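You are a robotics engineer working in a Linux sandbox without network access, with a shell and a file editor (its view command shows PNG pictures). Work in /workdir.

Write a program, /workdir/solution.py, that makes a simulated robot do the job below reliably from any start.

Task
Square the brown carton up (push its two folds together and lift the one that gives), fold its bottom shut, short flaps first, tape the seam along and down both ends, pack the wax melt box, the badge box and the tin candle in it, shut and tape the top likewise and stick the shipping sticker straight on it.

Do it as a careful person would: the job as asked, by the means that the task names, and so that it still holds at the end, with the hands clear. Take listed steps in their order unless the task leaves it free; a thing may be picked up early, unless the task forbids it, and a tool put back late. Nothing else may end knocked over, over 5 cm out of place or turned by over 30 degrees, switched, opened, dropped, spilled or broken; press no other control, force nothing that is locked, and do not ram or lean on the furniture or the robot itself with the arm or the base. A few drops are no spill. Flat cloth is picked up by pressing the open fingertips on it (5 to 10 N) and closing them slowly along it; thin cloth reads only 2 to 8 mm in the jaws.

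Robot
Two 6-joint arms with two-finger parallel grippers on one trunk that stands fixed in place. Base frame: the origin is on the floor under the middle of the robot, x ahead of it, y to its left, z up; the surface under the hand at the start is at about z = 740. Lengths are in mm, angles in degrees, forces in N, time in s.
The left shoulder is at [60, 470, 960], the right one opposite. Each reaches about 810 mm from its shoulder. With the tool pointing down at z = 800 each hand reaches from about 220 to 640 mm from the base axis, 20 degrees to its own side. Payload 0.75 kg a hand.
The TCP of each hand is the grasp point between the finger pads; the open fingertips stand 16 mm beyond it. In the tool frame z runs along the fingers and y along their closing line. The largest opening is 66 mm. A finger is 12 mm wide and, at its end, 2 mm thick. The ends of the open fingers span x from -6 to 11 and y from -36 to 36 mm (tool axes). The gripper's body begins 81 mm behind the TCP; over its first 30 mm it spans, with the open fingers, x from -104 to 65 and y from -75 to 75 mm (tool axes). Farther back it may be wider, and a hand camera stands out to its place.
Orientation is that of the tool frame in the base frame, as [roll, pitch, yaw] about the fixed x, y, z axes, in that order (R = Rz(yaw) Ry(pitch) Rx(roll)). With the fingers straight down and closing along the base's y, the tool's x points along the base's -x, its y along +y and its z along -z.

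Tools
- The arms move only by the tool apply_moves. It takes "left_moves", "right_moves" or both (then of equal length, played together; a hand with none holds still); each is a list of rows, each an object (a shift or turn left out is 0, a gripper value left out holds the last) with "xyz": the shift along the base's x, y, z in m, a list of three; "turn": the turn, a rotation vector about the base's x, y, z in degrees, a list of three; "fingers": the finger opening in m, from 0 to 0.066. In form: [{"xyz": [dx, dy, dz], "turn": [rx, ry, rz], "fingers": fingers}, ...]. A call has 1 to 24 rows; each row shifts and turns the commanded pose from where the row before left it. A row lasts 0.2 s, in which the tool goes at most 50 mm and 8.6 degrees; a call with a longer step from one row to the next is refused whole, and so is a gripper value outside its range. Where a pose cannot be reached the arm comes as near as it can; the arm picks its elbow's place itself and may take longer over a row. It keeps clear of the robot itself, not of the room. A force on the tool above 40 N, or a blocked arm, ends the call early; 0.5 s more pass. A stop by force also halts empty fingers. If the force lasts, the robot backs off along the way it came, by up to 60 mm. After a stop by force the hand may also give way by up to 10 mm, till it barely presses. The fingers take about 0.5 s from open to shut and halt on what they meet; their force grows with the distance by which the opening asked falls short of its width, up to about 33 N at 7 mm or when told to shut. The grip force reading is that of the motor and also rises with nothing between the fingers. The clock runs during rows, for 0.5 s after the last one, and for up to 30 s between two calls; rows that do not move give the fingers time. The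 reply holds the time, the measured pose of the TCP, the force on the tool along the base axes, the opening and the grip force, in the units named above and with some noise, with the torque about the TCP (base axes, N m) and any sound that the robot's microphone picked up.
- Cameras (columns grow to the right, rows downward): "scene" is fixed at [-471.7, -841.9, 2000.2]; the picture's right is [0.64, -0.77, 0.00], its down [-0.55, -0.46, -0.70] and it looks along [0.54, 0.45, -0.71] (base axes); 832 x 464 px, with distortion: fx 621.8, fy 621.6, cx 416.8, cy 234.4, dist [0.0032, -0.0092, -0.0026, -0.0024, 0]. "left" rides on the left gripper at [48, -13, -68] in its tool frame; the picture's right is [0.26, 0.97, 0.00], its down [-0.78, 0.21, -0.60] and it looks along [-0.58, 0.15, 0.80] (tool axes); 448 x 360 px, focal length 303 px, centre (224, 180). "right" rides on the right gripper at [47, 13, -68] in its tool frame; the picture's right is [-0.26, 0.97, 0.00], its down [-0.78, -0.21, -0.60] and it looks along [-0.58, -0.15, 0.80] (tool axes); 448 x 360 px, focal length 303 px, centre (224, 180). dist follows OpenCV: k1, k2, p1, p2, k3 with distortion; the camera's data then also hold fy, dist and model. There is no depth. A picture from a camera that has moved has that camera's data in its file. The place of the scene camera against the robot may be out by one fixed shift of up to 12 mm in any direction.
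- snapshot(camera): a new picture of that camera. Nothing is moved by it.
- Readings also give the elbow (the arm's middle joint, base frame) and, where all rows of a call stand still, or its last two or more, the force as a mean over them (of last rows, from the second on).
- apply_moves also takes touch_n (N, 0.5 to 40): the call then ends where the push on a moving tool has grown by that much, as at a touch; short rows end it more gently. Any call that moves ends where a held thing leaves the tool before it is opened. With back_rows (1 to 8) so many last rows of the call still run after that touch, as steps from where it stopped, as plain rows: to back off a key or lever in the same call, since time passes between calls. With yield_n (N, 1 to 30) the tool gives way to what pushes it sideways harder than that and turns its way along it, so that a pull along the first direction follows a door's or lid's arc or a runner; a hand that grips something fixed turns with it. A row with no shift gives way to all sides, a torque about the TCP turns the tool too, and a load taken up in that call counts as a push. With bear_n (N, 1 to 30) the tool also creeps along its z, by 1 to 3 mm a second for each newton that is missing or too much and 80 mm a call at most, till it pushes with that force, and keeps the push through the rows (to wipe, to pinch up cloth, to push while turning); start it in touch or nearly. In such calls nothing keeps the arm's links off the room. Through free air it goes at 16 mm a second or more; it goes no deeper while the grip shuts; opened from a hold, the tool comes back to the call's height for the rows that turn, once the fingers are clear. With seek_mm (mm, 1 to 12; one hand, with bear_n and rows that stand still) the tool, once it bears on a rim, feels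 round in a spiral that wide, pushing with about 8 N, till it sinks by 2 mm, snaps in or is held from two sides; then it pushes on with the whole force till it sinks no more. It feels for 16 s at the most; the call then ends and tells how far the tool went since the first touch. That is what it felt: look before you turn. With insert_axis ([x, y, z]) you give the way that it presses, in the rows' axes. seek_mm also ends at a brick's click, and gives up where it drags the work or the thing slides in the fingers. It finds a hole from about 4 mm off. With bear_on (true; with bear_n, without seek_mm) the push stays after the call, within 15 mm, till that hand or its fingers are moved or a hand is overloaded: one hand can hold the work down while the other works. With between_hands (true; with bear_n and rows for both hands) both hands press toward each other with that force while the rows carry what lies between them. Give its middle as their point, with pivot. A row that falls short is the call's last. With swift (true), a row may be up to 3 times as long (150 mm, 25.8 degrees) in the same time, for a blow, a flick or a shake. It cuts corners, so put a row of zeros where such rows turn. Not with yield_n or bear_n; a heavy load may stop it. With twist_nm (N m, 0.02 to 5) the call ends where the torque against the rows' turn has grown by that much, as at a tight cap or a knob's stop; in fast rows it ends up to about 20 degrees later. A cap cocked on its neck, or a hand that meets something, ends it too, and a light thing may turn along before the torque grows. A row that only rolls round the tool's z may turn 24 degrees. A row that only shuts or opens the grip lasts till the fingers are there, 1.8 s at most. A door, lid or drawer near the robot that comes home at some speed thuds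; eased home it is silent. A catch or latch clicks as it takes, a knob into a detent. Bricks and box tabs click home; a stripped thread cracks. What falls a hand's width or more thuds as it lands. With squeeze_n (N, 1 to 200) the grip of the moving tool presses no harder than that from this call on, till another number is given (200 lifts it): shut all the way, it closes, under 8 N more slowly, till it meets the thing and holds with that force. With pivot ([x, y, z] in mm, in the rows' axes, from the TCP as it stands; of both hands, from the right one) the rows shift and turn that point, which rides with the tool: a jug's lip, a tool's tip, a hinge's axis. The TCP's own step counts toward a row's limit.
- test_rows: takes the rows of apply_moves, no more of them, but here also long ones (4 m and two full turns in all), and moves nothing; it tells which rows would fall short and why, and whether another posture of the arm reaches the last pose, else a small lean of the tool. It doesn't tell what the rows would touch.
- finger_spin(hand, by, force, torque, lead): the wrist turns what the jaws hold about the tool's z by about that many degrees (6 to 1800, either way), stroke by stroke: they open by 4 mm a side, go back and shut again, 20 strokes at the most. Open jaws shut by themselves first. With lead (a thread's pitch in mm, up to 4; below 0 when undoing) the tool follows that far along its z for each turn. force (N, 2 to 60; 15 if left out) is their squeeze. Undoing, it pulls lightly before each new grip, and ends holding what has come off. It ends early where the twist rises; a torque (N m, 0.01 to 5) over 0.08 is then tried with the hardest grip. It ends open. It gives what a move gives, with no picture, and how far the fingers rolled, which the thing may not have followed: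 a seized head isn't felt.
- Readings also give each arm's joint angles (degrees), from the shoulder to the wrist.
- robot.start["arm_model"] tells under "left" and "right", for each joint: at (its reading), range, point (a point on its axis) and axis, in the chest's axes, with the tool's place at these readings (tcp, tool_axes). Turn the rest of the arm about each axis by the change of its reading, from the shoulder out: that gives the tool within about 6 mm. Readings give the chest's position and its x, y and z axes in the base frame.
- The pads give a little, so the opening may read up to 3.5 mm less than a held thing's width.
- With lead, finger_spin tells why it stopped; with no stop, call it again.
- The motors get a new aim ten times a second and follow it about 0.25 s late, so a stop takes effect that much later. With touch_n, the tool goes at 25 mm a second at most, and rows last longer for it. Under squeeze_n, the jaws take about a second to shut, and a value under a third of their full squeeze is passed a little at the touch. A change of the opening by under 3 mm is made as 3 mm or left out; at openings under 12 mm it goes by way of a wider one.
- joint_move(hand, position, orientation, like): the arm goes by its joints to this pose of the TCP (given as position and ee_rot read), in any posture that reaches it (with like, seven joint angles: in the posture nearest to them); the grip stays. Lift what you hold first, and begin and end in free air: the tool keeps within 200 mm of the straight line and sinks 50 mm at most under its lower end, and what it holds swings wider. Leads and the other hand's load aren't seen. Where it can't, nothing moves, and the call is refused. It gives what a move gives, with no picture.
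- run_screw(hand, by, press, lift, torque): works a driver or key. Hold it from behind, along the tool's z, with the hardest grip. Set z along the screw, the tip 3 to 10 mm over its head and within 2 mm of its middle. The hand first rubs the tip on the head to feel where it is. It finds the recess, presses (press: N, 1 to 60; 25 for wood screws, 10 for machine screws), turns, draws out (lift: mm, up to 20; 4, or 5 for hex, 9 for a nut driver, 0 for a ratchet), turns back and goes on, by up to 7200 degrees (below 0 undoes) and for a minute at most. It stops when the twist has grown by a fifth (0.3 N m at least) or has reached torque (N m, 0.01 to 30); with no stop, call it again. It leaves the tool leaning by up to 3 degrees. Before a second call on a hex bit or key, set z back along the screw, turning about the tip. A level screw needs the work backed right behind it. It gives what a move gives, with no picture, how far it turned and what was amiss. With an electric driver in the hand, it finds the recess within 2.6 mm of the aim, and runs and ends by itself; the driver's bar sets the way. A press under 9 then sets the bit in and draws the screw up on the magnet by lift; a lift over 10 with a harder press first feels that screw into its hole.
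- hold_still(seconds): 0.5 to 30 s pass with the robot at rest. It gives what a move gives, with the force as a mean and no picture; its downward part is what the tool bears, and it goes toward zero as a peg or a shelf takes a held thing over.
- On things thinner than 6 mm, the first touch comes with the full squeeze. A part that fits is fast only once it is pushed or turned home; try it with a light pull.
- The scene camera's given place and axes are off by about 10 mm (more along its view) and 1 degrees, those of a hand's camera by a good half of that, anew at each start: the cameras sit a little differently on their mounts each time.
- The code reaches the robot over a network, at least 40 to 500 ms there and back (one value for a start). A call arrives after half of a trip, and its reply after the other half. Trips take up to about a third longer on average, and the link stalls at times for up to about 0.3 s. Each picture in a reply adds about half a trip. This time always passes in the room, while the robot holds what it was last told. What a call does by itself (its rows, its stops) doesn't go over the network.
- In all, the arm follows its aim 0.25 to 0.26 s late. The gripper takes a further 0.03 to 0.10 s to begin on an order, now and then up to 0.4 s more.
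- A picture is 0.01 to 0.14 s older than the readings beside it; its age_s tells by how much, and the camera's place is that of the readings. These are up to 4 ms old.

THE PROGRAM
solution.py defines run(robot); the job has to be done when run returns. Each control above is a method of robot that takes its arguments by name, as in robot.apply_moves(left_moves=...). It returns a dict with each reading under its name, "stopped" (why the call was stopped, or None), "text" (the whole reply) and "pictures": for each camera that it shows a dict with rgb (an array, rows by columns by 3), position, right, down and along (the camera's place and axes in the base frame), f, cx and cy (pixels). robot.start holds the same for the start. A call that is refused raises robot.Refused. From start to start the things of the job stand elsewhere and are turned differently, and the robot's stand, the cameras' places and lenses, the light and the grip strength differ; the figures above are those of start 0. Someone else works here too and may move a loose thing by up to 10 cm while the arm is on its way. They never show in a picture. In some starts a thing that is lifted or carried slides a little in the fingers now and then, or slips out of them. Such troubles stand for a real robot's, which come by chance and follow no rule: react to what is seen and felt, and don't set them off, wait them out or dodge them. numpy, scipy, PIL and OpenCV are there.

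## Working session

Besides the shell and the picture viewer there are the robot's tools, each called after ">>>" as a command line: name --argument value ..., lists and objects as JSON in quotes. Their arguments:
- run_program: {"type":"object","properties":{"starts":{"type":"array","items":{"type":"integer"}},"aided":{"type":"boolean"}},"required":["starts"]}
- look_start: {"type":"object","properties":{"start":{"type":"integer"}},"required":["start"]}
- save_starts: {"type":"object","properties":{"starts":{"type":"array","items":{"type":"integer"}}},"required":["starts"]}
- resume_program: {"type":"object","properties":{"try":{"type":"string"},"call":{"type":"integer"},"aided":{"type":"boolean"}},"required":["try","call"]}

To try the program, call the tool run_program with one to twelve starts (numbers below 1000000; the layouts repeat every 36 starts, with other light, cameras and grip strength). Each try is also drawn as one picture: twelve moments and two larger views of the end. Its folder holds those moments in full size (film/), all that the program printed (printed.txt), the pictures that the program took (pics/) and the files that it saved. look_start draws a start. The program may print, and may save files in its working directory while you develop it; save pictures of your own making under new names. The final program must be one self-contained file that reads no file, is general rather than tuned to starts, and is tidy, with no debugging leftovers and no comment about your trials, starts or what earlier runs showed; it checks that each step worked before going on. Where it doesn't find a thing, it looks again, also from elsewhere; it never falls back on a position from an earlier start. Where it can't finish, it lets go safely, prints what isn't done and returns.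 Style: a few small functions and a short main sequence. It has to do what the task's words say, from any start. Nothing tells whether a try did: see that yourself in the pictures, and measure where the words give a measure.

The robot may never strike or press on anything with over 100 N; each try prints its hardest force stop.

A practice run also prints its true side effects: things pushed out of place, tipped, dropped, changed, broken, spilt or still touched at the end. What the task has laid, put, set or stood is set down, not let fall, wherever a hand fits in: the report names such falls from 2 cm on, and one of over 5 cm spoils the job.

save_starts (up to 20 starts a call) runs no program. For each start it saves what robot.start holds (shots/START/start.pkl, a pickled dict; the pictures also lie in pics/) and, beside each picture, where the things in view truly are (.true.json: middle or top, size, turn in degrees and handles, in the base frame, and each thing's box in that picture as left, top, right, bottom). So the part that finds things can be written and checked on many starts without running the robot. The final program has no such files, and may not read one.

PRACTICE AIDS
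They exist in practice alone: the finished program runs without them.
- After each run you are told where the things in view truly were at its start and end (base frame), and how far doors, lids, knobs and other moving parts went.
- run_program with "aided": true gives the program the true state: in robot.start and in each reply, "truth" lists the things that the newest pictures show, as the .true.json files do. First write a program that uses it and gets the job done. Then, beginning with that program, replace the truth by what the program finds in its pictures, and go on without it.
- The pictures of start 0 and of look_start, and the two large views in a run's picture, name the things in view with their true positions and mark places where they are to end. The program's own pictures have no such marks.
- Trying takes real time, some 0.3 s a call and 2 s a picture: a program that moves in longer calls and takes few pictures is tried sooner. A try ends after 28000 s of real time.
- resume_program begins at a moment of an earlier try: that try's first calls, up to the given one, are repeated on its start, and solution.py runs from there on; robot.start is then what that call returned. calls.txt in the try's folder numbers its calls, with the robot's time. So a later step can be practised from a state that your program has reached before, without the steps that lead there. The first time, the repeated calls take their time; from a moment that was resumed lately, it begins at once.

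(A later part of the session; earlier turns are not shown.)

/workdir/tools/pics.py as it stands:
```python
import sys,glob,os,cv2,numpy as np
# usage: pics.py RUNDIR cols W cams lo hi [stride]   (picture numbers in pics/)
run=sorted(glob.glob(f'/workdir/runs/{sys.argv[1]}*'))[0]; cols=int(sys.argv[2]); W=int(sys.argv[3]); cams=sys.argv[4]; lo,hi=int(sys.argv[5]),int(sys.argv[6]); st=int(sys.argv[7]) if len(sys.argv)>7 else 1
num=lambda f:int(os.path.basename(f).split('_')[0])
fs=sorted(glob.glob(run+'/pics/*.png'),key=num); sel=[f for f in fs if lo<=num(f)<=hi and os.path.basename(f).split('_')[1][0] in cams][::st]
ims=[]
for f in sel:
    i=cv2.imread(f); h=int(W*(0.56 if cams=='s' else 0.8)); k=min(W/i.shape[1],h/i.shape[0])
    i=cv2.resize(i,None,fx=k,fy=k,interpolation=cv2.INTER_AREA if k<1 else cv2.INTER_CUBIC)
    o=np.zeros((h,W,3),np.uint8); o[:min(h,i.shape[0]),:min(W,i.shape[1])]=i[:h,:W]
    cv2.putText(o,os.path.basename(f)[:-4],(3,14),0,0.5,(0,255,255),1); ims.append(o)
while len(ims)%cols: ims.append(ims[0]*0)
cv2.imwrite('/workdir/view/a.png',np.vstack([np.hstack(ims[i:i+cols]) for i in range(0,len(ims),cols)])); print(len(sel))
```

>>> run_program --starts '[1024,1025,1026,1027,1028,1029,1030,1031,1032,1033,1034,1035]'

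```text
start 1024: the program ran to its end; ended at 1337 s after 830 calls; force stops 0; side effects: none; picture: runs/105_start1024/film.png
truly, at the start (base frame, mm): brown carton middle [280.0, -86.0, 742.0], turned -71.0 degrees; wax melt box middle [335.0, 282.0, 756.0], turned -83.0 degrees; brown carton inside top [238.0, -100.0, 818.0], turned -71.0 degrees; badge box middle [244.0, 172.0, 754.0], turned -5.0 degrees; tin candle middle [469.0, 73.0, 758.0], turned -172.0 degrees; shipping sticker middle [463.0, 225.0, 815.0], turned -97.0 degrees; brown carton left top flap middle [351.0, -30.0, 748.0], turned to 0.0 degrees (shut 90.0, open 0.0); brown carton front top flap middle [364.0, -57.0, 742.0], turned to 0.0 degrees (shut 90.0, open 0.0); label feeder middle [489.0, 222.0, 777.0], turned -97.0 degrees; brown carton left wall middle [270.0, -57.0, 748.0], turned to 2.0 degrees (shut 90.0, open 0.0); brown carton back top flap middle [412.0, -199.0, 751.0], turned to 0.0 degrees (shut 90.0, open 0.0); brown carton back wall middle [328.0, -228.0, 751.0], turned to 178.0 degrees (shut 90.0, open 0.0); brown carton left bottom flap middle [190.0, -84.0, 748.0], turned to 0.0 degrees (shut 90.0, open 0.0); brown carton front bottom flap middle [196.0, -114.0, 742.0], turned to 0.0 degrees (shut 90.0, open 0.0); brown carton back bottom flap middle [244.0, -256.0, 751.0], turned to 0.0 degrees (shut 90.0, open 0.0); leaflet middle [731.0, -63.0, 873.0], turned -92.0 degrees
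truly, at the end (base frame, mm): brown carton middle [376.0, -181.0, 792.0], turned -178.0 degrees; shipping sticker middle [381.0, -74.0, 846.0], turned -88.0 degrees; red tape gun middle [433.0, -468.0, 769.0], turned -7.0 degrees; brown carton front top flap middle [375.0, -143.0, 843.0], turned to 90.2 degrees (shut 90.0, open 0.0); label feeder middle [489.0, 222.0, 777.0], turned -97.0 degrees; brown carton back top flap middle [368.0, -66.0, 843.0], turned to 90.3 degrees (shut 90.0, open 0.0); brown carton back wall middle [366.0, -28.0, 792.0], turned to 91.8 degrees (shut 90.0, open 0.0); brown carton right top flap middle [303.0, -106.0, 839.0], turned to 90.0 degrees (shut 90.0, open 0.0); brown carton left top flap middle [440.0, -103.0, 839.0], turned to 90.0 degrees (shut 90.0, open 0.0); brown carton right wall middle [265.0, -108.0, 792.0], turned to 88.2 degrees (shut 90.0, open 0.0); brown carton left wall middle [478.0, -100.0, 792.0], turned to 88.2 degrees (shut 90.0, open 0.0)
truly, parts that move: brown carton left top flap turns from 90 (shut) to 0 (open) degrees: 0 at the start, 0 to 141.2 on the way, 90 at the end; brown carton front top flap turns from 90 (shut) to 0 (open) degrees: 0 at the start, -71 to 90.3 on the way, 90.2 at the end; brown carton left wall turns from 90 (shut) to 0 (open) degrees: 2 at the start, 2 to 134.3 on the way, 88.2 at the end; brown carton back top flap turns from 90 (shut) to 0 (open) degrees: 0 at the start, -66.9 to 90.3 on the way, 90.3 at the end; brown carton back wall turns from 90 (shut) to 0 (open) degrees: 178 at the start, 45.7 to 178 on the way, 91.8 at the end; brown carton left bottom flap turns from 90 (shut) to 0 (open) degrees: 0 at the start, 0 to 144.1 on the way, 89.7 at the end; brown carton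 front bottom flap turns from 90 (shut) to 0 (open) degrees: 0 at the start, 0 to 90.3 on the way, 90 at the end; brown carton back bottom flap turns from 90 (shut) to 0 (open) degrees: 0 at the start, -12.3 to 90.3 on the way, 90 at the end
The carton is packed, taped and labelled.

start 1025: the program ran to its end; ended at 1481 s after 886 calls; force stops 0; side effects: none; picture: runs/105_start1025/film.png
truly, at the start (base frame, mm): wax melt box middle [482.0, 98.0, 756.0], turned 12.0 degrees; brown carton inside top [306.0, -60.0, 818.0], turned -89.0 degrees; badge box middle [339.0, 321.0, 754.0], turned -117.0 degrees; tin candle middle [313.0, 113.0, 758.0], turned 107.0 degrees; shipping sticker middle [454.0, 290.0, 815.0], turned -90.0 degrees; label feeder middle [480.0, 290.0, 777.0], turned -90.0 degrees; brown carton left wall middle [350.0, -29.0, 748.0], turned to 2.0 degrees (shut 90.0, open 0.0); brown carton left bottom flap middle [265.0, -31.0, 748.0], turned to 0.0 degrees (shut 90.0, open 0.0); brown carton front bottom flap middle [262.0, -61.0, 742.0], turned to 0.0 degrees (shut 90.0, open 0.0); brown carton left top flap middle [435.0, -27.0, 748.0], turned to 0.0 degrees (shut 90.0, open 0.0); brown carton front top flap middle [439.0, -57.0, 742.0], turned to 0.0 degrees (shut 90.0, open 0.0); brown carton back wall middle [354.0, -209.0, 751.0], turned to 178.0 degrees (shut 90.0, open 0.0); brown carton back bottom flap middle [265.0, -211.0, 751.0], turned to 0.0 degrees (shut 90.0, open 0.0); brown carton back top flap middle [443.0, -207.0, 751.0], turned to 0.0 degrees (shut 90.0, open 0.0); brown carton right wall middle [354.0, -239.0, 744.0], turned to 2.0 degrees (shut 90.0, open 0.0); brown carton right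 bottom flap middle [269.0, -241.0, 744.0], turned to -0.0 degrees (shut 90.0, open 0.0)
truly, at the end (base frame, mm): brown carton middle [369.0, -187.0, 792.0], turned 178.0 degrees; shipping sticker middle [388.0, -84.0, 845.0], turned -92.0 degrees; red tape gun middle [386.0, -414.0, 769.0], turned 10.0 degrees; brown carton front top flap middle [370.0, -149.0, 843.0], turned to 90.1 degrees (shut 90.0, open 0.0); label feeder middle [480.0, 290.0, 777.0], turned -90.0 degrees; brown carton back top flap middle [369.0, -72.0, 843.0], turned to 90.2 degrees (shut 90.0, open 0.0); brown carton left top flap middle [438.0, -113.0, 839.0], turned to 89.9 degrees (shut 90.0, open 0.0); brown carton right top flap middle [301.0, -108.0, 839.0], turned to 89.9 degrees (shut 90.0, open 0.0); brown carton back wall middle [370.0, -33.0, 792.0], turned to 91.2 degrees (shut 90.0, open 0.0); brown carton front bottom flap middle [370.0, -149.0, 742.0], turned to 90.0 degrees (shut 90.0, open 0.0); brown carton left wall middle [476.0, -113.0, 792.0], turned to 88.8 degrees (shut 90.0, open 0.0); brown carton right wall middle [263.0, -107.0, 792.0], turned to 88.8 degrees (shut 90.0, open 0.0)
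truly, parts that move: brown carton left wall turns from 90 (shut) to 0 (open) degrees: 2 at the start, 2 to 134.3 on the way, 88.8 at the end; brown carton left bottom flap turns from 90 (shut) to 0 (open) degrees: 0 at the start, 0 to 144.7 on the way, 89.7 at the end; brown carton front bottom flap turns from 90 (shut) to 0 (open) degrees: 0 at the start, -0.9 to 90.3 on the way, 90 at the end; brown carton left top flap turns from 90 (shut) to 0 (open) degrees: 0 at the start, 0 to 139.3 on the way, 89.9 at the end; brown carton front top flap turns from 90 (shut) to 0 (open) degrees: 0 at the start, -69.4 to 90.3 on the way, 90.1 at the end; brown carton back wall turns from 90 (shut) to 0 (open) degrees: 178 at the start, 45.7 to 178 on the way, 91.2 at the end; brown carton back bottom flap turns from 90 (shut) to 0 (open) degrees: 0 at the start, -4.3 to 90.3 on the way, 90 at the end; brown carton back top flap turns from 90 (shut) to 0 (open) degrees: 0 at the start, -67 to 90.3 on the way, 90.2 at the end
The carton is packed, taped and labelled.

start 1026: the program ran to its end; ended at 1424 s after 750 calls; force stops 0; side effects: none; picture: runs/105_start1026/film.png
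truly, at the start (base frame, mm): wax melt box middle [394.0, 81.0, 756.0], turned -1.0 degrees; brown carton inside top [258.0, -129.0, 818.0], turned -80.0 degrees; badge box middle [352.0, 207.0, 754.0], turned 129.0 degrees; tin candle middle [228.0, 169.0, 758.0], turned 104.0 degrees; shipping sticker middle [537.0, 163.0, 815.0], turned -85.0 degrees; label feeder middle [563.0, 166.0, 777.0], turned -85.0 degrees; brown carton back top flap middle [416.0, -254.0, 751.0], turned to 0.0 degrees (shut 90.0, open 0.0); brown carton back wall middle [328.0, -269.0, 751.0], turned to 178.0 degrees (shut 90.0, open 0.0); brown carton right top flap middle [417.0, -284.0, 744.0], turned to -0.0 degrees (shut 90.0, open 0.0); brown carton right wall middle [334.0, -299.0, 744.0], turned to 2.0 degrees (shut 90.0, open 0.0); brown carton front top flap middle [390.0, -106.0, 742.0], turned to 0.0 degrees (shut 90.0, open 0.0); brown carton left top flap middle [381.0, -77.0, 748.0], turned to 0.0 degrees (shut 90.0, open 0.0); brown carton left wall middle [297.0, -92.0, 748.0], turned to 2.0 degrees (shut 90.0, open 0.0); brown carton back bottom flap middle [241.0, -284.0, 751.0], turned to 0.0 degrees (shut 90.0, open 0.0); brown carton right bottom flap middle [250.0, -313.0, 744.0], turned to -0.0 degrees (shut 90.0, open 0.0); brown carton front bottom flap middle [215.0, -137.0, 742.0], turned to 0.0 degrees (shut 90.0, open 0.0)
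truly, at the end (base frame, mm): brown carton middle [381.0, -180.0, 792.0], turned -178.0 degrees; shipping sticker middle [385.0, -76.0, 845.0], turned -87.0 degrees; red tape gun middle [502.0, -513.0, 769.0], turned 17.0 degrees; brown carton back top flap middle [373.0, -64.0, 843.0], turned to 90.3 degrees (shut 90.0, open 0.0); brown carton back wall middle [371.0, -26.0, 792.0], turned to 91.4 degrees (shut 90.0, open 0.0); brown carton front top flap middle [379.0, -141.0, 843.0], turned to 90.2 degrees (shut 90.0, open 0.0); label feeder middle [563.0, 166.0, 777.0], turned -85.0 degrees; brown carton right top flap middle [307.0, -105.0, 839.0], turned to 90.0 degrees (shut 90.0, open 0.0); brown carton left top flap middle [445.0, -101.0, 839.0], turned to 90.0 degrees (shut 90.0, open 0.0); brown carton right wall middle [269.0, -107.0, 792.0], turned to 88.6 degrees (shut 90.0, open 0.0); brown carton left wall middle [483.0, -99.0, 792.0], turned to 88.6 degrees (shut 90.0, open 0.0)
truly, parts that move: brown carton back top flap turns from 90 (shut) to 0 (open) degrees: 0 at the start, -66.8 to 90.3 on the way, 90.3 at the end; brown carton back wall turns from 90 (shut) to 0 (open) degrees: 178 at the start, 47.4 to 178 on the way, 91.4 at the end; brown carton right top flap turns from 90 (shut) to 0 (open) degrees: -0 at the start, -0 to 143.9 on the way, 90 at the end; brown carton right wall turns from 90 (shut) to 0 (open) degrees: 2 at the start, 2 to 132.6 on the way, 88.6 at the end; brown carton front top flap turns from 90 (shut) to 0 (open) degrees: 0 at the start, -69.4 to 90.3 on the way, 90.2 at the end; brown carton left top flap turns from 90 (shut) to 0 (open) degrees: 0 at the start, 0 to 139.8 on the way, 90 at the end; brown carton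 left wall turns from 90 (shut) to 0 (open) degrees: 2 at the start, 2 to 132.6 on the way, 88.6 at the end; brown carton back bottom flap turns from 90 (shut) to 0 (open) degrees: 0 at the start, -7.9 to 90.3 on the way, 90 at the end
The carton is packed, taped and labelled.

start 1027: the program ran to its end; ended at 357 s after 278 calls; force stops 0; side effects: none; picture: runs/105_start1027/film.png
truly, at the start (base frame, mm): brown carton middle [461.0, -68.0, 742.0], turned -76.0 degrees; wax melt box middle [445.0, 143.0, 756.0], turned -171.0 degrees; brown carton inside top [418.0, -79.0, 818.0], turned -76.0 degrees; badge box middle [283.0, 162.0, 754.0], turned 177.0 degrees; tin candle middle [361.0, 276.0, 758.0], turned 168.0 degrees; shipping sticker middle [569.0, 183.0, 815.0], turned -88.0 degrees; label feeder middle [595.0, 184.0, 777.0], turned -88.0 degrees; brown carton left bottom flap middle [371.0, -60.0, 748.0], turned to 0.0 degrees (shut 90.0, open 0.0); brown carton front bottom flap middle [375.0, -90.0, 742.0], turned to 0.0 degrees (shut 90.0, open 0.0); brown carton back bottom flap middle [412.0, -235.0, 751.0], turned to 0.0 degrees (shut 90.0, open 0.0); brown carton left wall middle [453.0, -39.0, 748.0], turned to 2.0 degrees (shut 90.0, open 0.0); brown carton right bottom flap middle [423.0, -264.0, 744.0], turned to -0.0 degrees (shut 90.0, open 0.0); brown carton back wall middle [498.0, -214.0, 751.0], turned to 178.0 degrees (shut 90.0, open 0.0); brown carton right wall middle [505.0, -243.0, 744.0], turned to 2.0 degrees (shut 90.0, open 0.0); brown carton left top flap middle [536.0, -18.0, 748.0], turned to 0.0 degrees (shut 90.0, open 0.0); brown carton front top flap middle [547.0, -47.0, 742.0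], turned to 0.0 degrees (shut 90.0, open 0.0)
truly, at the end (base frame, mm): brown carton middle [375.0, -203.0, 742.0], turned -92.0 degrees; wax melt box middle [440.0, 184.0, 756.0], turned 1.0 degrees; badge box middle [283.0, 162.0, 754.0], turned 177.0 degrees; tin candle middle [361.0, 276.0, 758.0], turned 168.0 degrees; shipping sticker middle [569.0, 183.0, 815.0], turned -88.0 degrees; brown carton right wall middle [372.0, -309.0, 819.0], turned to 90.9 degrees (shut 90.0, open 0.0); brown carton back wall middle [375.0, -201.0, 895.0], turned to 89.1 degrees (shut 90.0, open 0.0); brown carton right bottom flap middle [287.0, -307.0, 819.0], turned to -0.0 degrees (shut 90.0, open 0.0); brown carton right top flap middle [457.0, -311.0, 819.0], turned to -0.0 degrees (shut 90.0, open 0.0); brown carton back bottom flap middle [286.0, -198.0, 895.0], turned to 0.4 degrees (shut 90.0, open 0.0); brown carton back top flap middle [463.0, -203.0, 895.0], turned to 0.0 degrees (shut 90.0, open 0.0); label feeder middle [595.0, 184.0, 777.0], turned -88.0 degrees; brown carton front bottom flap middle [286.0, -201.0, 742.0], turned to 0.5 degrees (shut 90.0, open 0.0); brown carton front top flap middle [463.0, -206.0, 742.0], turned to 0.1 degrees (shut 90.0, open 0.0)
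truly, parts that move: brown carton left bottom flap turns from 90 (shut) to 0 (open) degrees: 0 at the start, 0 to 0 on the way, 0 at the end; brown carton front bottom flap turns from 90 (shut) to 0 (open) degrees: 0 at the start, 0 to 0.6 on the way, 0.5 at the end; brown carton back bottom flap turns from 90 (shut) to 0 (open) degrees: 0 at the start, 0 to 0.5 on the way, 0.4 at the end; brown carton left wall turns from 90 (shut) to 0 (open) degrees: 2 at the start, 2 to 133.8 on the way, 90.9 at the end; brown carton right bottom flap turns from 90 (shut) to 0 (open) degrees: -0 at the start, -0.1 to -0 on the way, -0 at the end; brown carton back wall turns from 90 (shut) to 0 (open) degrees: 178 at the start, 46.2 to 178 on the way, 89.1 at the end; brown carton right wall turns from 90 (shut) to 0 (open) degrees: 2 at the start, 2 to 133.8 on the way, 90.9 at the end; brown carton left top flap turns from 90 (shut) to 0 (open) degrees: 0 at the start, 0 to 0 on the way, -0 at the end
Stopped, as the carton has been moved. Not done: standing it bottom up, folding the bottom shut, taping the bottom, turning the carton over, opening the top out, packing the goods, folding the top shut, taping the top, sticking the sticker on, putting the tape gun back.

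start 1028: the program ran to its end; ended at 1232 s after 740 calls; force stops 0; side effects: none; picture: runs/105_start1028/film.png
truly, at the start (base frame, mm): brown carton middle [404.0, -270.0, 742.0], turned -26.0 degrees; wax melt box middle [396.0, -19.0, 756.0], turned 7.0 degrees; brown carton inside top [384.0, -310.0, 818.0], turned -26.0 degrees; badge box middle [286.0, 143.0, 754.0], turned 109.0 degrees; tin candle middle [395.0, 162.0, 758.0], turned 23.0 degrees; shipping sticker middle [525.0, 4.0, 815.0], turned -88.0 degrees; brown carton left bottom flap middle [339.0, -333.0, 748.0], turned to 0.0 degrees (shut 90.0, open 0.0); brown carton front bottom flap middle [365.0, -350.0, 742.0], turned to 0.0 degrees (shut 90.0, open 0.0); brown carton left wall middle [377.0, -257.0, 748.0], turned to 2.0 degrees (shut 90.0, open 0.0); brown carton left top flap middle [415.0, -181.0, 748.0], turned to 0.0 degrees (shut 90.0, open 0.0); brown carton front top flap middle [444.0, -191.0, 742.0], turned to 0.0 degrees (shut 90.0, open 0.0); brown carton back bottom flap middle [499.0, -416.0, 751.0], turned to 0.0 degrees (shut 90.0, open 0.0); brown carton back wall middle [538.0, -337.0, 751.0], turned to 178.0 degrees (shut 90.0, open 0.0); red tape gun middle [454.0, -571.0, 769.0], turned 19.0 degrees; brown carton back top flap middle [578.0, -257.0, 751.0], turned to 0.0 degrees (shut 90.0, open 0.0); gift tray middle [409.0, 1015.0, 752.0], turned -90.0 degrees
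truly, at the end (base frame, mm): shipping sticker middle [388.0, -93.0, 845.0], turned -91.0 degrees; red tape gun middle [455.0, -570.0, 769.0], turned 19.0 degrees; brown carton back top flap middle [372.0, -84.0, 843.0], turned to 90.3 degrees (shut 90.0, open 0.0); brown carton back wall middle [372.0, -45.0, 792.0], turned to 91.7 degrees (shut 90.0, open 0.0); brown carton front top flap middle [375.0, -161.0, 843.0], turned to 90.2 degrees (shut 90.0, open 0.0); brown carton right top flap middle [304.0, -120.0, 839.0], turned to 90.0 degrees (shut 90.0, open 0.0); brown carton left top flap middle [442.0, -124.0, 839.0], turned to 90.0 degrees (shut 90.0, open 0.0); label feeder middle [551.0, 6.0, 777.0], turned -88.0 degrees; brown carton right wall middle [266.0, -120.0, 792.0], turned to 88.3 degrees (shut 90.0, open 0.0); brown carton left wall middle [480.0, -124.0, 792.0], turned to 88.3 degrees (shut 90.0, open 0.0)
truly, parts that move: brown carton left bottom flap turns from 90 (shut) to 0 (open) degrees: 0 at the start, 0 to 145.3 on the way, 89.7 at the end; brown carton front bottom flap turns from 90 (shut) to 0 (open) degrees: 0 at the start, -0.2 to 90.3 on the way, 90 at the end; brown carton left wall turns from 90 (shut) to 0 (open) degrees: 2 at the start, 2 to 133.4 on the way, 88.3 at the end; brown carton left top flap turns from 90 (shut) to 0 (open) degrees: 0 at the start, 0 to 140.9 on the way, 90 at the end; brown carton front top flap turns from 90 (shut) to 0 (open) degrees: 0 at the start, -71.7 to 90.3 on the way, 90.2 at the end; brown carton back bottom flap turns from 90 (shut) to 0 (open) degrees: 0 at the start, -14.4 to 90.3 on the way, 90 at the end; brown carton back wall turns from 90 (shut) to 0 (open) degrees: 178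 at the start, 46.6 to 178 on the way, 91.7 at the end; brown carton back top flap turns from 90 (shut) to 0 (open) degrees: 0 at the start, -64.9 to 90.3 on the way, 90.3 at the end
The carton is packed, taped and labelled.

start 1029: the program ran to its end; ended at 1233 s after 824 calls; force stops 0; side effects: none; picture: runs/105_start1029/film.png
truly, at the start (base frame, mm): brown carton middle [410.0, -91.0, 742.0], turned -104.0 degrees; wax melt box middle [357.0, 160.0, 756.0], turned 4.0 degrees; brown carton inside top [367.0, -80.0, 818.0], turned -104.0 degrees; badge box middle [247.0, 280.0, 754.0], turned -140.0 degrees; tin candle middle [345.0, 321.0, 758.0], turned 31.0 degrees; shipping sticker middle [501.0, 209.0, 815.0], turned -89.0 degrees; brown carton left bottom flap middle [335.0, -41.0, 748.0], turned to 0.0 degrees (shut 90.0, open 0.0); brown carton front bottom flap middle [324.0, -69.0, 742.0], turned to 0.0 degrees (shut 90.0, open 0.0); label feeder middle [527.0, 209.0, 777.0], turned -89.0 degrees; brown carton left wall middle [417.0, -61.0, 748.0], turned to 2.0 degrees (shut 90.0, open 0.0); brown carton back bottom flap middle [288.0, -215.0, 751.0], turned to 0.0 degrees (shut 90.0, open 0.0); brown carton right bottom flap middle [284.0, -245.0, 744.0], turned to -0.0 degrees (shut 90.0, open 0.0); brown carton back wall middle [374.0, -236.0, 751.0], turned to 178.0 degrees (shut 90.0, open 0.0); brown carton left top flap middle [500.0, -82.0, 748.0], turned to 0.0 degrees (shut 90.0, open 0.0); brown carton right wall middle [366.0, -266.0, 744.0], turned to 2.0 degrees (shut 90.0, open 0.0); brown carton front top flap middle [496.0, -112.0, 742.0], turned to 0.0 degrees (shut 90.0, open 0.0)
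truly, at the end (base frame, mm): brown carton middle [370.0, -188.0, 792.0], turned 178.0 degrees; shipping sticker middle [386.0, -85.0, 845.0], turned -92.0 degrees; red tape gun middle [407.0, -457.0, 769.0], turned 4.0 degrees; brown carton front top flap middle [371.0, -150.0, 843.0], turned to 90.2 degrees (shut 90.0, open 0.0); label feeder middle [527.0, 209.0, 777.0], turned -89.0 degrees; brown carton back top flap middle [370.0, -72.0, 843.0], turned to 90.3 degrees (shut 90.0, open 0.0); brown carton left top flap middle [439.0, -114.0, 839.0], turned to 90.0 degrees (shut 90.0, open 0.0); brown carton back wall middle [371.0, -34.0, 792.0], turned to 91.6 degrees (shut 90.0, open 0.0); brown carton right top flap middle [302.0, -108.0, 839.0], turned to 90.0 degrees (shut 90.0, open 0.0); brown carton left wall middle [477.0, -114.0, 792.0], turned to 88.4 degrees (shut 90.0, open 0.0); brown carton right wall middle [264.0, -108.0, 792.0], turned to 88.4 degrees (shut 90.0, open 0.0)
truly, parts that move: brown carton left bottom flap turns from 90 (shut) to 0 (open) degrees: 0 at the start, 0 to 144.1 on the way, 89.7 at the end; brown carton front bottom flap turns from 90 (shut) to 0 (open) degrees: 0 at the start, 0 to 90.3 on the way, 90 at the end; brown carton left wall turns from 90 (shut) to 0 (open) degrees: 2 at the start, 2 to 133.3 on the way, 88.4 at the end; brown carton back bottom flap turns from 90 (shut) to 0 (open) degrees: 0 at the start, -6.8 to 90.4 on the way, 90.1 at the end; brown carton right bottom flap turns from 90 (shut) to 0 (open) degrees: -0 at the start, -0 to 146.2 on the way, 89.7 at the end; brown carton back wall turns from 90 (shut) to 0 (open) degrees: 178 at the start, 46.7 to 178 on the way, 91.6 at the end; brown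 carton left top flap turns from 90 (shut) to 0 (open) degrees: 0 at the start, 0 to 141 on the way, 90 at the end; brown carton right wall turns from 90 (shut) to 0 (open) degrees: 2 at the start, 2 to 133.3 on the way, 88.4 at the end
The carton is packed, taped and labelled.

start 1030: the program ran to its end; ended at 1243 s after 754 calls; force stops 0; side effects: none; picture: runs/105_start1030/film.png
truly, at the start (base frame, mm): brown carton middle [405.0, -162.0, 742.0], turned -55.0 degrees; wax melt box middle [566.0, 31.0, 756.0], turned 176.0 degrees; brown carton inside top [369.0, -188.0, 818.0], turned -55.0 degrees; badge box middle [317.0, 110.0, 754.0], turned 61.0 degrees; tin candle middle [335.0, -1.0, 758.0], turned -80.0 degrees; shipping sticker middle [452.0, 213.0, 815.0], turned -75.0 degrees; brown carton left bottom flap middle [318.0, -187.0, 748.0], turned to 0.0 degrees (shut 90.0, open 0.0); brown carton left wall middle [388.0, -138.0, 748.0], turned to 2.0 degrees (shut 90.0, open 0.0); brown carton front bottom flap middle [333.0, -214.0, 742.0], turned to 0.0 degrees (shut 90.0, open 0.0); label feeder middle [477.0, 220.0, 777.0], turned -75.0 degrees; brown carton left top flap middle [457.0, -89.0, 748.0], turned to 0.0 degrees (shut 90.0, open 0.0); brown carton back bottom flap middle [419.0, -336.0, 751.0], turned to 0.0 degrees (shut 90.0, open 0.0); brown carton back wall middle [492.0, -285.0, 751.0], turned to 178.0 degrees (shut 90.0, open 0.0); brown carton front top flap middle [478.0, -111.0, 742.0], turned to 0.0 degrees (shut 90.0, open 0.0); brown carton back top flap middle [564.0, -233.0, 751.0], turned to 0.0 degrees (shut 90.0, open 0.0); red tape gun middle [499.0, -502.0, 769.0], turned 3.0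 degrees
truly, at the end (base frame, mm): brown carton middle [372.0, -187.0, 792.0], turned 179.0 degrees; shipping sticker middle [384.0, -81.0, 846.0], turned -91.0 degrees; red tape gun middle [498.0, -502.0, 769.0], turned 2.0 degrees; label feeder middle [477.0, 220.0, 777.0], turned -75.0 degrees; brown carton front top flap middle [373.0, -149.0, 843.0], turned to 90.2 degrees (shut 90.0, open 0.0); brown carton back top flap middle [371.0, -71.0, 843.0], turned to 90.3 degrees (shut 90.0, open 0.0); brown carton back wall middle [372.0, -33.0, 792.0], turned to 91.6 degrees (shut 90.0, open 0.0); brown carton left top flap middle [440.0, -113.0, 839.0], turned to 90.0 degrees (shut 90.0, open 0.0); brown carton right top flap middle [303.0, -107.0, 839.0], turned to 90.0 degrees (shut 90.0, open 0.0); brown carton left wall middle [479.0, -112.0, 792.0], turned to 88.4 degrees (shut 90.0, open 0.0); brown carton right wall middle [265.0, -107.0, 792.0], turned to 88.4 degrees (shut 90.0, open 0.0)
truly, parts that move: brown carton left bottom flap turns from 90 (shut) to 0 (open) degrees: 0 at the start, 0 to 145.1 on the way, 89.7 at the end; brown carton left wall turns from 90 (shut) to 0 (open) degrees: 2 at the start, 2 to 135 on the way, 88.4 at the end; brown carton front bottom flap turns from 90 (shut) to 0 (open) degrees: 0 at the start, -2.9 to 90.3 on the way, 90 at the end; brown carton left top flap turns from 90 (shut) to 0 (open) degrees: 0 at the start, 0 to 141 on the way, 90 at the end; brown carton back bottom flap turns from 90 (shut) to 0 (open) degrees: 0 at the start, -11.6 to 90.3 on the way, 90 at the end; brown carton back wall turns from 90 (shut) to 0 (open) degrees: 178 at the start, 45 to 178 on the way, 91.6 at the end; brown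 carton front top flap turns from 90 (shut) to 0 (open) degrees: 0 at the start, -71.2 to 90.3 on the way, 90.2 at the end; brown carton back top flap turns from 90 (shut) to 0 (open) degrees: 0 at the start, -64.6 to 90.3 on the way, 90.3 at the end
The carton is packed, taped and labelled.

start 1031: the program ran to its end; ended at 1330 s after 735 calls; force stops 0; side effects: none; picture: runs/105_start1031/film.png
truly, at the start (base frame, mm): brown carton middle [501.0, -135.0, 742.0], turned -82.0 degrees; wax melt box middle [490.0, 60.0, 756.0], turned 85.0 degrees; brown carton inside top [457.0, -141.0, 818.0], turned -82.0 degrees; badge box middle [408.0, 235.0, 754.0], turned -7.0 degrees; tin candle middle [350.0, 97.0, 758.0], turned -48.0 degrees; shipping sticker middle [594.0, 94.0, 815.0], turned -93.0 degrees; brown carton back bottom flap middle [433.0, -295.0, 751.0], turned to 0.0 degrees (shut 90.0, open 0.0); brown carton front bottom flap middle [413.0, -147.0, 742.0], turned to 0.0 degrees (shut 90.0, open 0.0); brown carton left bottom flap middle [412.0, -116.0, 748.0], turned to 0.0 degrees (shut 90.0, open 0.0); brown carton back wall middle [521.0, -283.0, 751.0], turned to 178.0 degrees (shut 90.0, open 0.0); brown carton left wall middle [497.0, -105.0, 748.0], turned to 2.0 degrees (shut 90.0, open 0.0); brown carton back top flap middle [609.0, -271.0, 751.0], turned to 0.0 degrees (shut 90.0, open 0.0); brown carton front top flap middle [589.0, -122.0, 742.0], turned to 0.0 degrees (shut 90.0, open 0.0); brown carton left top flap middle [581.0, -93.0, 748.0], turned to 0.0 degrees (shut 90.0, open 0.0); red tape gun middle [518.0, -557.0, 769.0], turned 4.0 degrees
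truly, at the end (base frame, mm): shipping sticker middle [392.0, -68.0, 845.0], turned -90.0 degrees; red tape gun middle [517.0, -557.0, 769.0], turned 4.0 degrees; brown carton back top flap middle [371.0, -59.0, 843.0], turned to 90.3 degrees (shut 90.0, open 0.0); brown carton back wall middle [372.0, -21.0, 792.0], turned to 91.3 degrees (shut 90.0, open 0.0); brown carton right top flap middle [303.0, -95.0, 839.0], turned to 90.0 degrees (shut 90.0, open 0.0); brown carton left top flap middle [440.0, -100.0, 839.0], turned to 90.0 degrees (shut 90.0, open 0.0); brown carton front top flap middle [372.0, -136.0, 843.0], turned to 90.2 degrees (shut 90.0, open 0.0); brown carton right wall middle [265.0, -94.0, 792.0], turned to 88.7 degrees (shut 90.0, open 0.0); label feeder middle [619.0, 93.0, 777.0], turned -93.0 degrees; brown carton back bottom flap middle [371.0, -59.0, 742.0], turned to 90.0 degrees (shut 90.0, open 0.0); brown carton left wall middle [478.0, -100.0, 792.0], turned to 88.7 degrees (shut 90.0, open 0.0)
truly, parts that move: brown carton back bottom flap turns from 90 (shut) to 0 (open) degrees: 0 at the start, -11.9 to 90.3 on the way, 90 at the end; brown carton front bottom flap turns from 90 (shut) to 0 (open) degrees: 0 at the start, 0 to 90.2 on the way, 90 at the end; brown carton left bottom flap turns from 90 (shut) to 0 (open) degrees: 0 at the start, 0 to 145.3 on the way, 89.7 at the end; brown carton back wall turns from 90 (shut) to 0 (open) degrees: 178 at the start, 47.4 to 178 on the way, 91.3 at the end; brown carton left wall turns from 90 (shut) to 0 (open) degrees: 2 at the start, 2 to 132.6 on the way, 88.7 at the end; brown carton back top flap turns from 90 (shut) to 0 (open) degrees: 0 at the start, -67 to 90.3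 on the way, 90.3 at the end; brown carton front top flap turns from 90 (shut) to 0 (open) degrees: 0 at the start, -69.6 to 90.3 on the way, 90.2 at the end; brown carton left top flap turns from 90 (shut) to 0 (open) degrees: 0 at the start, 0 to 140.9 on the way, 90 at the end
The carton is packed, taped and labelled.

start 1032: the program ran to its end; ended at 1475 s after 825 calls; force stops 0; side effects: none; picture: runs/105_start1032/film.png
truly, at the start (base frame, mm): brown carton middle [446.0, -269.0, 742.0], turned -83.0 degrees; wax melt box middle [330.0, -53.0, 756.0], turned 80.0 degrees; brown carton inside top [402.0, -274.0, 818.0], turned -83.0 degrees; badge box middle [289.0, 175.0, 754.0], turned 50.0 degrees; tin candle middle [234.0, 43.0, 758.0], turned 157.0 degrees; shipping sticker middle [387.0, 120.0, 815.0], turned -96.0 degrees; label feeder middle [413.0, 117.0, 777.0], turned -96.0 degrees; brown carton front bottom flap middle [358.0, -280.0, 742.0], turned to 0.0 degrees (shut 90.0, open 0.0); brown carton left bottom flap middle [358.0, -249.0, 748.0], turned to 0.0 degrees (shut 90.0, open 0.0); brown carton back bottom flap middle [376.0, -429.0, 751.0], turned to 0.0 degrees (shut 90.0, open 0.0); brown carton left wall middle [443.0, -239.0, 748.0], turned to 2.0 degrees (shut 90.0, open 0.0); brown carton back wall middle [465.0, -418.0, 751.0], turned to 178.0 degrees (shut 90.0, open 0.0); brown carton right bottom flap middle [384.0, -458.0, 744.0], turned to -0.0 degrees (shut 90.0, open 0.0); brown carton right wall middle [468.0, -448.0, 744.0], turned to 2.0 degrees (shut 90.0, open 0.0); brown carton left top flap middle [527.0, -229.0, 748.0], turned to 0.0 degrees (shut 90.0, open 0.0); brown carton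 front top flap middle [534.0, -258.0, 742.0], turned to 0.0 degrees (shut 90.0, open 0.0)
truly, at the end (base frame, mm): brown carton middle [373.0, -187.0, 792.0], turned 180.0 degrees; shipping sticker middle [383.0, -81.0, 845.0], turned -89.0 degrees; red tape gun middle [406.0, -623.0, 769.0], turned -4.0 degrees; label feeder middle [413.0, 117.0, 777.0], turned -96.0 degrees; brown carton back top flap middle [370.0, -71.0, 843.0], turned to 90.3 degrees (shut 90.0, open 0.0); brown carton back wall middle [370.0, -33.0, 792.0], turned to 91.4 degrees (shut 90.0, open 0.0); brown carton right top flap middle [303.0, -109.0, 839.0], turned to 90.0 degrees (shut 90.0, open 0.0); brown carton left top flap middle [440.0, -110.0, 839.0], turned to 90.0 degrees (shut 90.0, open 0.0); brown carton front top flap middle [373.0, -148.0, 843.0], turned to 90.2 degrees (shut 90.0, open 0.0); brown carton right wall middle [265.0, -110.0, 792.0], turned to 88.6 degrees (shut 90.0, open 0.0); brown carton left wall middle [478.0, -110.0, 792.0], turned to 88.6 degrees (shut 90.0, open 0.0)
truly, parts that move: brown carton front bottom flap turns from 90 (shut) to 0 (open) degrees: 0 at the start, 0 to 90.2 on the way, 90 at the end; brown carton left bottom flap turns from 90 (shut) to 0 (open) degrees: 0 at the start, 0 to 144.2 on the way, 89.7 at the end; brown carton back bottom flap turns from 90 (shut) to 0 (open) degrees: 0 at the start, -7.2 to 90.3 on the way, 90 at the end; brown carton left wall turns from 90 (shut) to 0 (open) degrees: 2 at the start, 2 to 133.7 on the way, 88.6 at the end; brown carton back wall turns from 90 (shut) to 0 (open) degrees: 178 at the start, 46.3 to 178 on the way, 91.4 at the end; brown carton right bottom flap turns from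 90 (shut) to 0 (open) degrees: -0 at the start, -0 to 146.5 on the way, 89.7 at the end; brown carton right wall turns from 90 (shut) to 0 (open) degrees: 2 at the start, 2 to 133.7 on the way, 88.6 at the end; brown carton left top flap turns from 90 (shut) to 0 (open) degrees: 0 at the start, 0 to 141.1 on the way, 90 at the end
The carton is packed, taped and labelled.

start 1033: the program ran to its end; ended at 1148 s after 752 calls; force stops 0; side effects: none; picture: runs/105_start1033/film.png
truly, at the start (base frame, mm): brown carton middle [410.0, -124.0, 742.0], turned -126.0 degrees; wax melt box middle [332.0, 110.0, 756.0], turned -82.0 degrees; brown carton inside top [374.0, -97.0, 818.0], turned -126.0 degrees; badge box middle [319.0, 282.0, 754.0], turned 156.0 degrees; tin candle middle [435.0, 186.0, 758.0], turned -177.0 degrees; shipping sticker middle [551.0, 120.0, 815.0], turned -59.0 degrees; brown carton back wall middle [321.0, -244.0, 751.0], turned to 178.0 degrees (shut 90.0, open 0.0); brown carton left wall middle [428.0, -99.0, 748.0], turned to 2.0 degrees (shut 90.0, open 0.0); brown carton back top flap middle [393.0, -297.0, 751.0], turned to 0.0 degrees (shut 90.0, open 0.0); brown carton front top flap middle [482.0, -176.0, 742.0], turned to 0.0 degrees (shut 90.0, open 0.0); brown carton back bottom flap middle [250.0, -192.0, 751.0], turned to 0.0 degrees (shut 90.0, open 0.0); brown carton right wall middle [303.0, -269.0, 744.0], turned to 2.0 degrees (shut 90.0, open 0.0); brown carton left top flap middle [496.0, -150.0, 748.0], turned to 0.0 degrees (shut 90.0, open 0.0); brown carton front bottom flap middle [338.0, -71.0, 742.0], turned to 0.0 degrees (shut 90.0, open 0.0); brown carton left bottom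 flap middle [359.0, -49.0, 748.0], turned to 0.0 degrees (shut 90.0, open 0.0); brown carton right top flap middle [372.0, -319.0, 744.0], turned to -0.0 degrees (shut 90.0, open 0.0)
truly, at the end (base frame, mm): brown carton middle [368.0, -185.0, 792.0], turned 179.0 degrees; shipping sticker middle [384.0, -78.0, 845.0], turned -89.0 degrees; red tape gun middle [377.0, -547.0, 769.0], turned 30.0 degrees; brown carton front top flap middle [369.0, -147.0, 843.0], turned to 90.2 degrees (shut 90.0, open 0.0); brown carton back top flap middle [365.0, -70.0, 843.0], turned to 90.3 degrees (shut 90.0, open 0.0); brown carton back wall middle [366.0, -32.0, 792.0], turned to 91.7 degrees (shut 90.0, open 0.0); label feeder middle [573.0, 133.0, 777.0], turned -59.0 degrees; brown carton right top flap middle [298.0, -107.0, 839.0], turned to 90.0 degrees (shut 90.0, open 0.0); brown carton left top flap middle [436.0, -110.0, 839.0], turned to 90.0 degrees (shut 90.0, open 0.0); brown carton right wall middle [260.0, -107.0, 792.0], turned to 88.3 degrees (shut 90.0, open 0.0); brown carton left wall middle [474.0, -110.0, 792.0], turned to 88.3 degrees (shut 90.0, open 0.0)
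truly, parts that move: brown carton back wall turns from 90 (shut) to 0 (open) degrees: 178 at the start, 46 to 178 on the way, 91.7 at the end; brown carton left wall turns from 90 (shut) to 0 (open) degrees: 2 at the start, 2 to 134 on the way, 88.3 at the end; brown carton back top flap turns from 90 (shut) to 0 (open) degrees: 0 at the start, -69 to 90.3 on the way, 90.3 at the end; brown carton front top flap turns from 90 (shut) to 0 (open) degrees: 0 at the start, -69.9 to 90.3 on the way, 90.2 at the end; brown carton back bottom flap turns from 90 (shut) to 0 (open) degrees: 0 at the start, -5 to 90.4 on the way, 90 at the end; brown carton right wall turns from 90 (shut) to 0 (open) degrees: 2 at the start, 2 to 134 on the way, 88.3 at the end; brown carton left top flap turns from 90 (shut) to 0 (open) degrees: 0 at the start, 0 to 141.1 on the way, 90 at the end; brown carton front bottom flap turns from 90 (shut) to 0 (open) degrees: 0 at the start, -1.4 to 90.3 on the way, 90 at the end
The carton is packed, taped and labelled.

start 1034: the program ran to its end; ended at 3344 s after 2335 calls; force stops 0; side effects: none; picture: runs/105_start1034/film.png
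truly, at the start (base frame, mm): brown carton middle [369.0, -143.0, 742.0], turned -75.0 degrees; wax melt box middle [387.0, 96.0, 756.0], turned 162.0 degrees; brown carton inside top [326.0, -155.0, 818.0], turned -75.0 degrees; badge box middle [396.0, 272.0, 754.0], turned -11.0 degrees; tin candle middle [272.0, 93.0, 758.0], turned -25.0 degrees; shipping sticker middle [528.0, 89.0, 815.0], turned -76.0 degrees; brown carton left bottom flap middle [279.0, -137.0, 748.0], turned to 0.0 degrees (shut 90.0, open 0.0); brown carton left wall middle [361.0, -114.0, 748.0], turned to 2.0 degrees (shut 90.0, open 0.0); brown carton front bottom flap middle [283.0, -167.0, 742.0], turned to 0.0 degrees (shut 90.0, open 0.0); brown carton left top flap middle [443.0, -92.0, 748.0], turned to 0.0 degrees (shut 90.0, open 0.0); brown carton front top flap middle [455.0, -120.0, 742.0], turned to 0.0 degrees (shut 90.0, open 0.0); brown carton back wall middle [409.0, -288.0, 751.0], turned to 178.0 degrees (shut 90.0, open 0.0); brown carton back bottom flap middle [323.0, -311.0, 751.0], turned to 0.0 degrees (shut 90.0, open 0.0); brown carton right bottom flap middle [335.0, -339.0, 744.0], turned to -0.0 degrees (shut 90.0, open 0.0); brown carton right wall middle [417.0, -317.0, 744.0], turned to 2.0 degrees (shut 90.0, open 0.0); brown carton back top flap middle [494.0, -265.0, 751.0], turned to 0.0 degrees (shut 90.0, open 0.0)
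truly, at the end (base frame, mm): brown carton middle [370.0, -163.0, 792.0], turned 175.0 degrees; shipping sticker middle [528.0, 89.0, 815.0], turned -76.0 degrees; brown carton front top flap middle [371.0, -161.0, 881.0], turned to 3.1 degrees (shut 90.0, open 0.0); brown carton back top flap middle [380.0, -5.0, 881.0], turned to -7.7 degrees (shut 90.0, open 0.0); brown carton right top flap middle [305.0, -79.0, 850.0], turned to 72.9 degrees (shut 90.0, open 0.0); brown carton right wall middle [269.0, -77.0, 792.0], turned to 88.3 degrees (shut 90.0, open 0.0); brown carton back wall middle [380.0, -10.0, 792.0], turned to 91.7 degrees (shut 90.0, open 0.0); brown carton left top flap middle [444.0, -94.0, 843.0], turned to 84.4 degrees (shut 90.0, open 0.0); label feeder middle [553.0, 95.0, 777.0], turned -76.0 degrees; brown carton left wall middle [482.0, -96.0, 792.0], turned to 88.3 degrees (shut 90.0, open 0.0)
truly, parts that move: brown carton left bottom flap turns from 90 (shut) to 0 (open) degrees: 0 at the start, 0 to 145.3 on the way, 89.7 at the end; brown carton left wall turns from 90 (shut) to 0 (open) degrees: 2 at the start, 2 to 133.2 on the way, 88.3 at the end; brown carton front bottom flap turns from 90 (shut) to 0 (open) degrees: 0 at the start, -0.1 to 90.3 on the way, 90 at the end; brown carton left top flap turns from 90 (shut) to 0 (open) degrees: 0 at the start, 0 to 139.5 on the way, 84.4 at the end; brown carton front top flap turns from 90 (shut) to 0 (open) degrees: 0 at the start, -70.3 to 15.3 on the way, 3.1 at the end; brown carton back wall turns from 90 (shut) to 0 (open) degrees: 178 at the start, 46.8 to 178 on the way, 91.7 at the end; brown carton back bottom flap turns from 90 (shut) to 0 (open) degrees: 0 at the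 start, -13.6 to 90.3 on the way, 90 at the end; brown carton right bottom flap turns from 90 (shut) to 0 (open) degrees: -0 at the start, -0 to 145.9 on the way, 89.7 at the end
Stopped, as a move was stopped: out of reach. Not done: folding the top shut, taping the top, sticking the sticker on, putting the tape gun back.

start 1035: the program ran to its end; ended at 1282 s after 804 calls; force stops 0; side effects: none; picture: runs/105_start1035/film.png
truly, at the start (base frame, mm): wax melt box middle [262.0, 236.0, 756.0], turned -93.0 degrees; brown carton inside top [322.0, -152.0, 818.0], turned -100.0 degrees; badge box middle [478.0, 195.0, 754.0], turned 6.0 degrees; tin candle middle [417.0, 88.0, 758.0], turned -112.0 degrees; shipping sticker middle [593.0, 62.0, 815.0], turned -93.0 degrees; brown carton back wall middle [339.0, -307.0, 751.0], turned to 178.0 degrees (shut 90.0, open 0.0); brown carton left wall middle [371.0, -130.0, 748.0], turned to 2.0 degrees (shut 90.0, open 0.0); brown carton back top flap middle [427.0, -323.0, 751.0], turned to 0.0 degrees (shut 90.0, open 0.0); brown carton back bottom flap middle [252.0, -291.0, 751.0], turned to 0.0 degrees (shut 90.0, open 0.0); brown carton front top flap middle [454.0, -175.0, 742.0], turned to 0.0 degrees (shut 90.0, open 0.0); brown carton front bottom flap middle [279.0, -144.0, 742.0], turned to 0.0 degrees (shut 90.0, open 0.0); brown carton left top flap middle [455.0, -145.0, 748.0], turned to 0.0 degrees (shut 90.0, open 0.0); brown carton left bottom flap middle [288.0, -115.0, 748.0], turned to 0.0 degrees (shut 90.0, open 0.0); brown carton right wall middle [334.0, -337.0, 744.0], turned to 2.0 degrees (shut 90.0, open 0.0); brown carton right top flap middle [418.0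, -352.0, 744.0], turned to -0.0 degrees (shut 90.0, open 0.0); brown carton right bottom flap middle [251.0, -322.0, 744.0], turned to -0.0 degrees (shut 90.0, open 0.0)
truly, at the end (base frame, mm): brown carton middle [379.0, -187.0, 792.0], turned -179.0 degrees; shipping sticker middle [390.0, -81.0, 845.0], turned -88.0 degrees; red tape gun middle [492.0, -524.0, 769.0], turned 0.0 degrees; brown carton back top flap middle [373.0, -72.0, 843.0], turned to 90.3 degrees (shut 90.0, open 0.0); brown carton back wall middle [372.0, -33.0, 792.0], turned to 91.3 degrees (shut 90.0, open 0.0); brown carton front top flap middle [378.0, -149.0, 843.0], turned to 90.2 degrees (shut 90.0, open 0.0); brown carton right top flap middle [307.0, -111.0, 839.0], turned to 90.0 degrees (shut 90.0, open 0.0); brown carton left top flap middle [444.0, -109.0, 839.0], turned to 90.0 degrees (shut 90.0, open 0.0); brown carton right wall middle [268.0, -113.0, 792.0], turned to 88.7 degrees (shut 90.0, open 0.0); label feeder middle [619.0, 60.0, 777.0], turned -93.0 degrees; brown carton left wall middle [482.0, -107.0, 792.0], turned to 88.7 degrees (shut 90.0, open 0.0); brown carton front bottom flap middle [378.0, -149.0, 742.0], turned to 90.0 degrees (shut 90.0, open 0.0)
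truly, parts that move: brown carton back wall turns from 90 (shut) to 0 (open) degrees: 178 at the start, 48 to 178 on the way, 91.3 at the end; brown carton left wall turns from 90 (shut) to 0 (open) degrees: 2 at the start, 2 to 132 on the way, 88.7 at the end; brown carton back top flap turns from 90 (shut) to 0 (open) degrees: 0 at the start, -65.1 to 90.3 on the way, 90.3 at the end; brown carton back bottom flap turns from 90 (shut) to 0 (open) degrees: 0 at the start, -14.7 to 90.3 on the way, 90 at the end; brown carton front top flap turns from 90 (shut) to 0 (open) degrees: 0 at the start, -71.5 to 90.3 on the way, 90.2 at the end; brown carton front bottom flap turns from 90 (shut) to 0 (open) degrees: 0 at the start, -2.6 to 90.3 on the way, 90 at the end; brown carton left top flap turns from 90 (shut) to 0 (open) degrees: 0 at the start, 0 to 141.2 on the way, 90 at the end; brown carton left bottom flap turns from 90 (shut) to 0 (open) degrees: 0 at the start, 0 to 145.5 on the way, 89.7 at the end
The carton is packed, taped and labelled.
```

```bash
cd /workdir && cmp solution.py solution_105.py && echo is105
python3 tools/pics.py 105_start1027 5 370 ls 240 330; cp view/a.png view/b.png
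awk '{print $NF}' runs/105_start1034/calls.txt | cut -c1 | awk '{printf "%s", $0} NR%100==0{print " " NR}' | sed -n 5,11p; echo; grep -n hold_still runs/105_start1034/calls.txt | cut -d: -f1 | tr '\n' ' '; echo
python3 tools/pics.py 105_start1034 5 370 s 540 800; cat tools/proof.py | head -20
```

```text
is105
15
assaaaaaajssjaaaaaaaaaaaaaaaaaaaaaaaaaaaaaaaaaaaaaaaaaaaaaaaaaaaaaaaaaaaaaaaaaaaahaaaaaaaaaaaaaaajsj 500
ssjsjsjjasssaaaaaaajsjssjjasssaaaaaaaaaahaajsjssjassaaaaaaajsjssjssjassaaaaaaaaaaajsjsjsjssjssjssjas 600
saaaaaaaaajssjassaaaaaaaaaajsjsjssjassaaaaaaajsjssjssjassaaaaaaaaaajsjsjssjssjassaaaaaaaaaajsjsjssjj 700
asssaaaaaaaaaaaaaaaaaaaaaaaaaaaajsjssjassaaaaaaajsjssjjasssaaaaaaaaaaaaaaaaahaajsjssjassaaaaaaajsjss 800
jjasssaaaaaaaaaaaaaaaaaaaajsjssjassaaaaaaaaaaaaaaajsjssjassaaaaaaaaaaaaaaajsjssjassaaaaaaaaaaaaaaajs 900
jssjassaaaaaaaaaaaaaaajsjssjassaaaaaaaaaaaaaaaaaaajsjssjassaaaaaaaaaaaaaaajsjssjassaaaaaaaaaaaaaaajs 1000
jssjassaaaaaaaaaaaaaaajsjssjassaaaaaaaaaaaaaaajsjssjassaaaaaaaaaaaaaaaaaaajsjssjassaaaaaaaaaaaaaaajs 1100

166 214 256 359 482 541 777 
28
import sys,glob,os,json,cv2,numpy as np
# usage: proof.py RUN start start ...  -> one row per start: bottom near end, far end, goods, top near end, far end, sticker
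num=lambda f:int(os.path.basename(f).split('_')[0])
rows=[]; W,H=250,200
def crop(f,P,size):
    j=json.load(open(f[:-4]+'.json')); i=cv2.imread(f)
    d=np.array(P)-j['position']; z=d@j['along']; u=j['cx']+j['f']*(d@j['right'])/z; v=j['cy']+j['f']*(d@j['down'])/z
    k=W/(size*j['f']/z); M=np.array([[k,0,W/2-k*u],[0,k,H/2-k*v]])
    o=cv2.warpAffine(i,M,(W,H),flags=cv2.INTER_CUBIC); cv2.putText(o,os.path.basename(f)[:-4],(3,H-5),0,0.4,(0,255,255),1); return o
for s in sys.argv[2:]:
    run=f'/workdir/runs/{sys.argv[1]}_start{s}'; fs=sorted(glob.glob(run+'/pics/*.png'),key=num)
    J=[(f,json.load(open(f[:-4]+'.json'))) for f in fs]
    near=[(f,j) for f,j in J if 'left' in f and j['position'][0]<190 and j['position'][1]<40]
    far=[(f,j) for f,j in J if 'right' in f and j['position'][0]>540 and j['along'][0]<-.2]
    inside=[f for f,j in J if 'left' in f and j['along'][2]<-.95 and j['position'][1]<-20 and 1060<j['position'][2]<1105 and j['position'][0]<350]
    hi=lambda L:[f for f,j in L if j['position'][2]>1040]; lo=lambda L:[f for f,j in L if j['position'][2]<=1040]
    left=[f for f,j in J if 'left' in f]
    cells=[(hi(near),(330,-110,900),330),(hi(far),(410,-110,900),330),(inside,(312,-65,780),250),(lo(near),(330,-110,825),330),(lo(far),(410,-110,825),330),(left,(372,-108,845),300)]
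    if True:
        # the last left picture that looks at the carton from its home side
```

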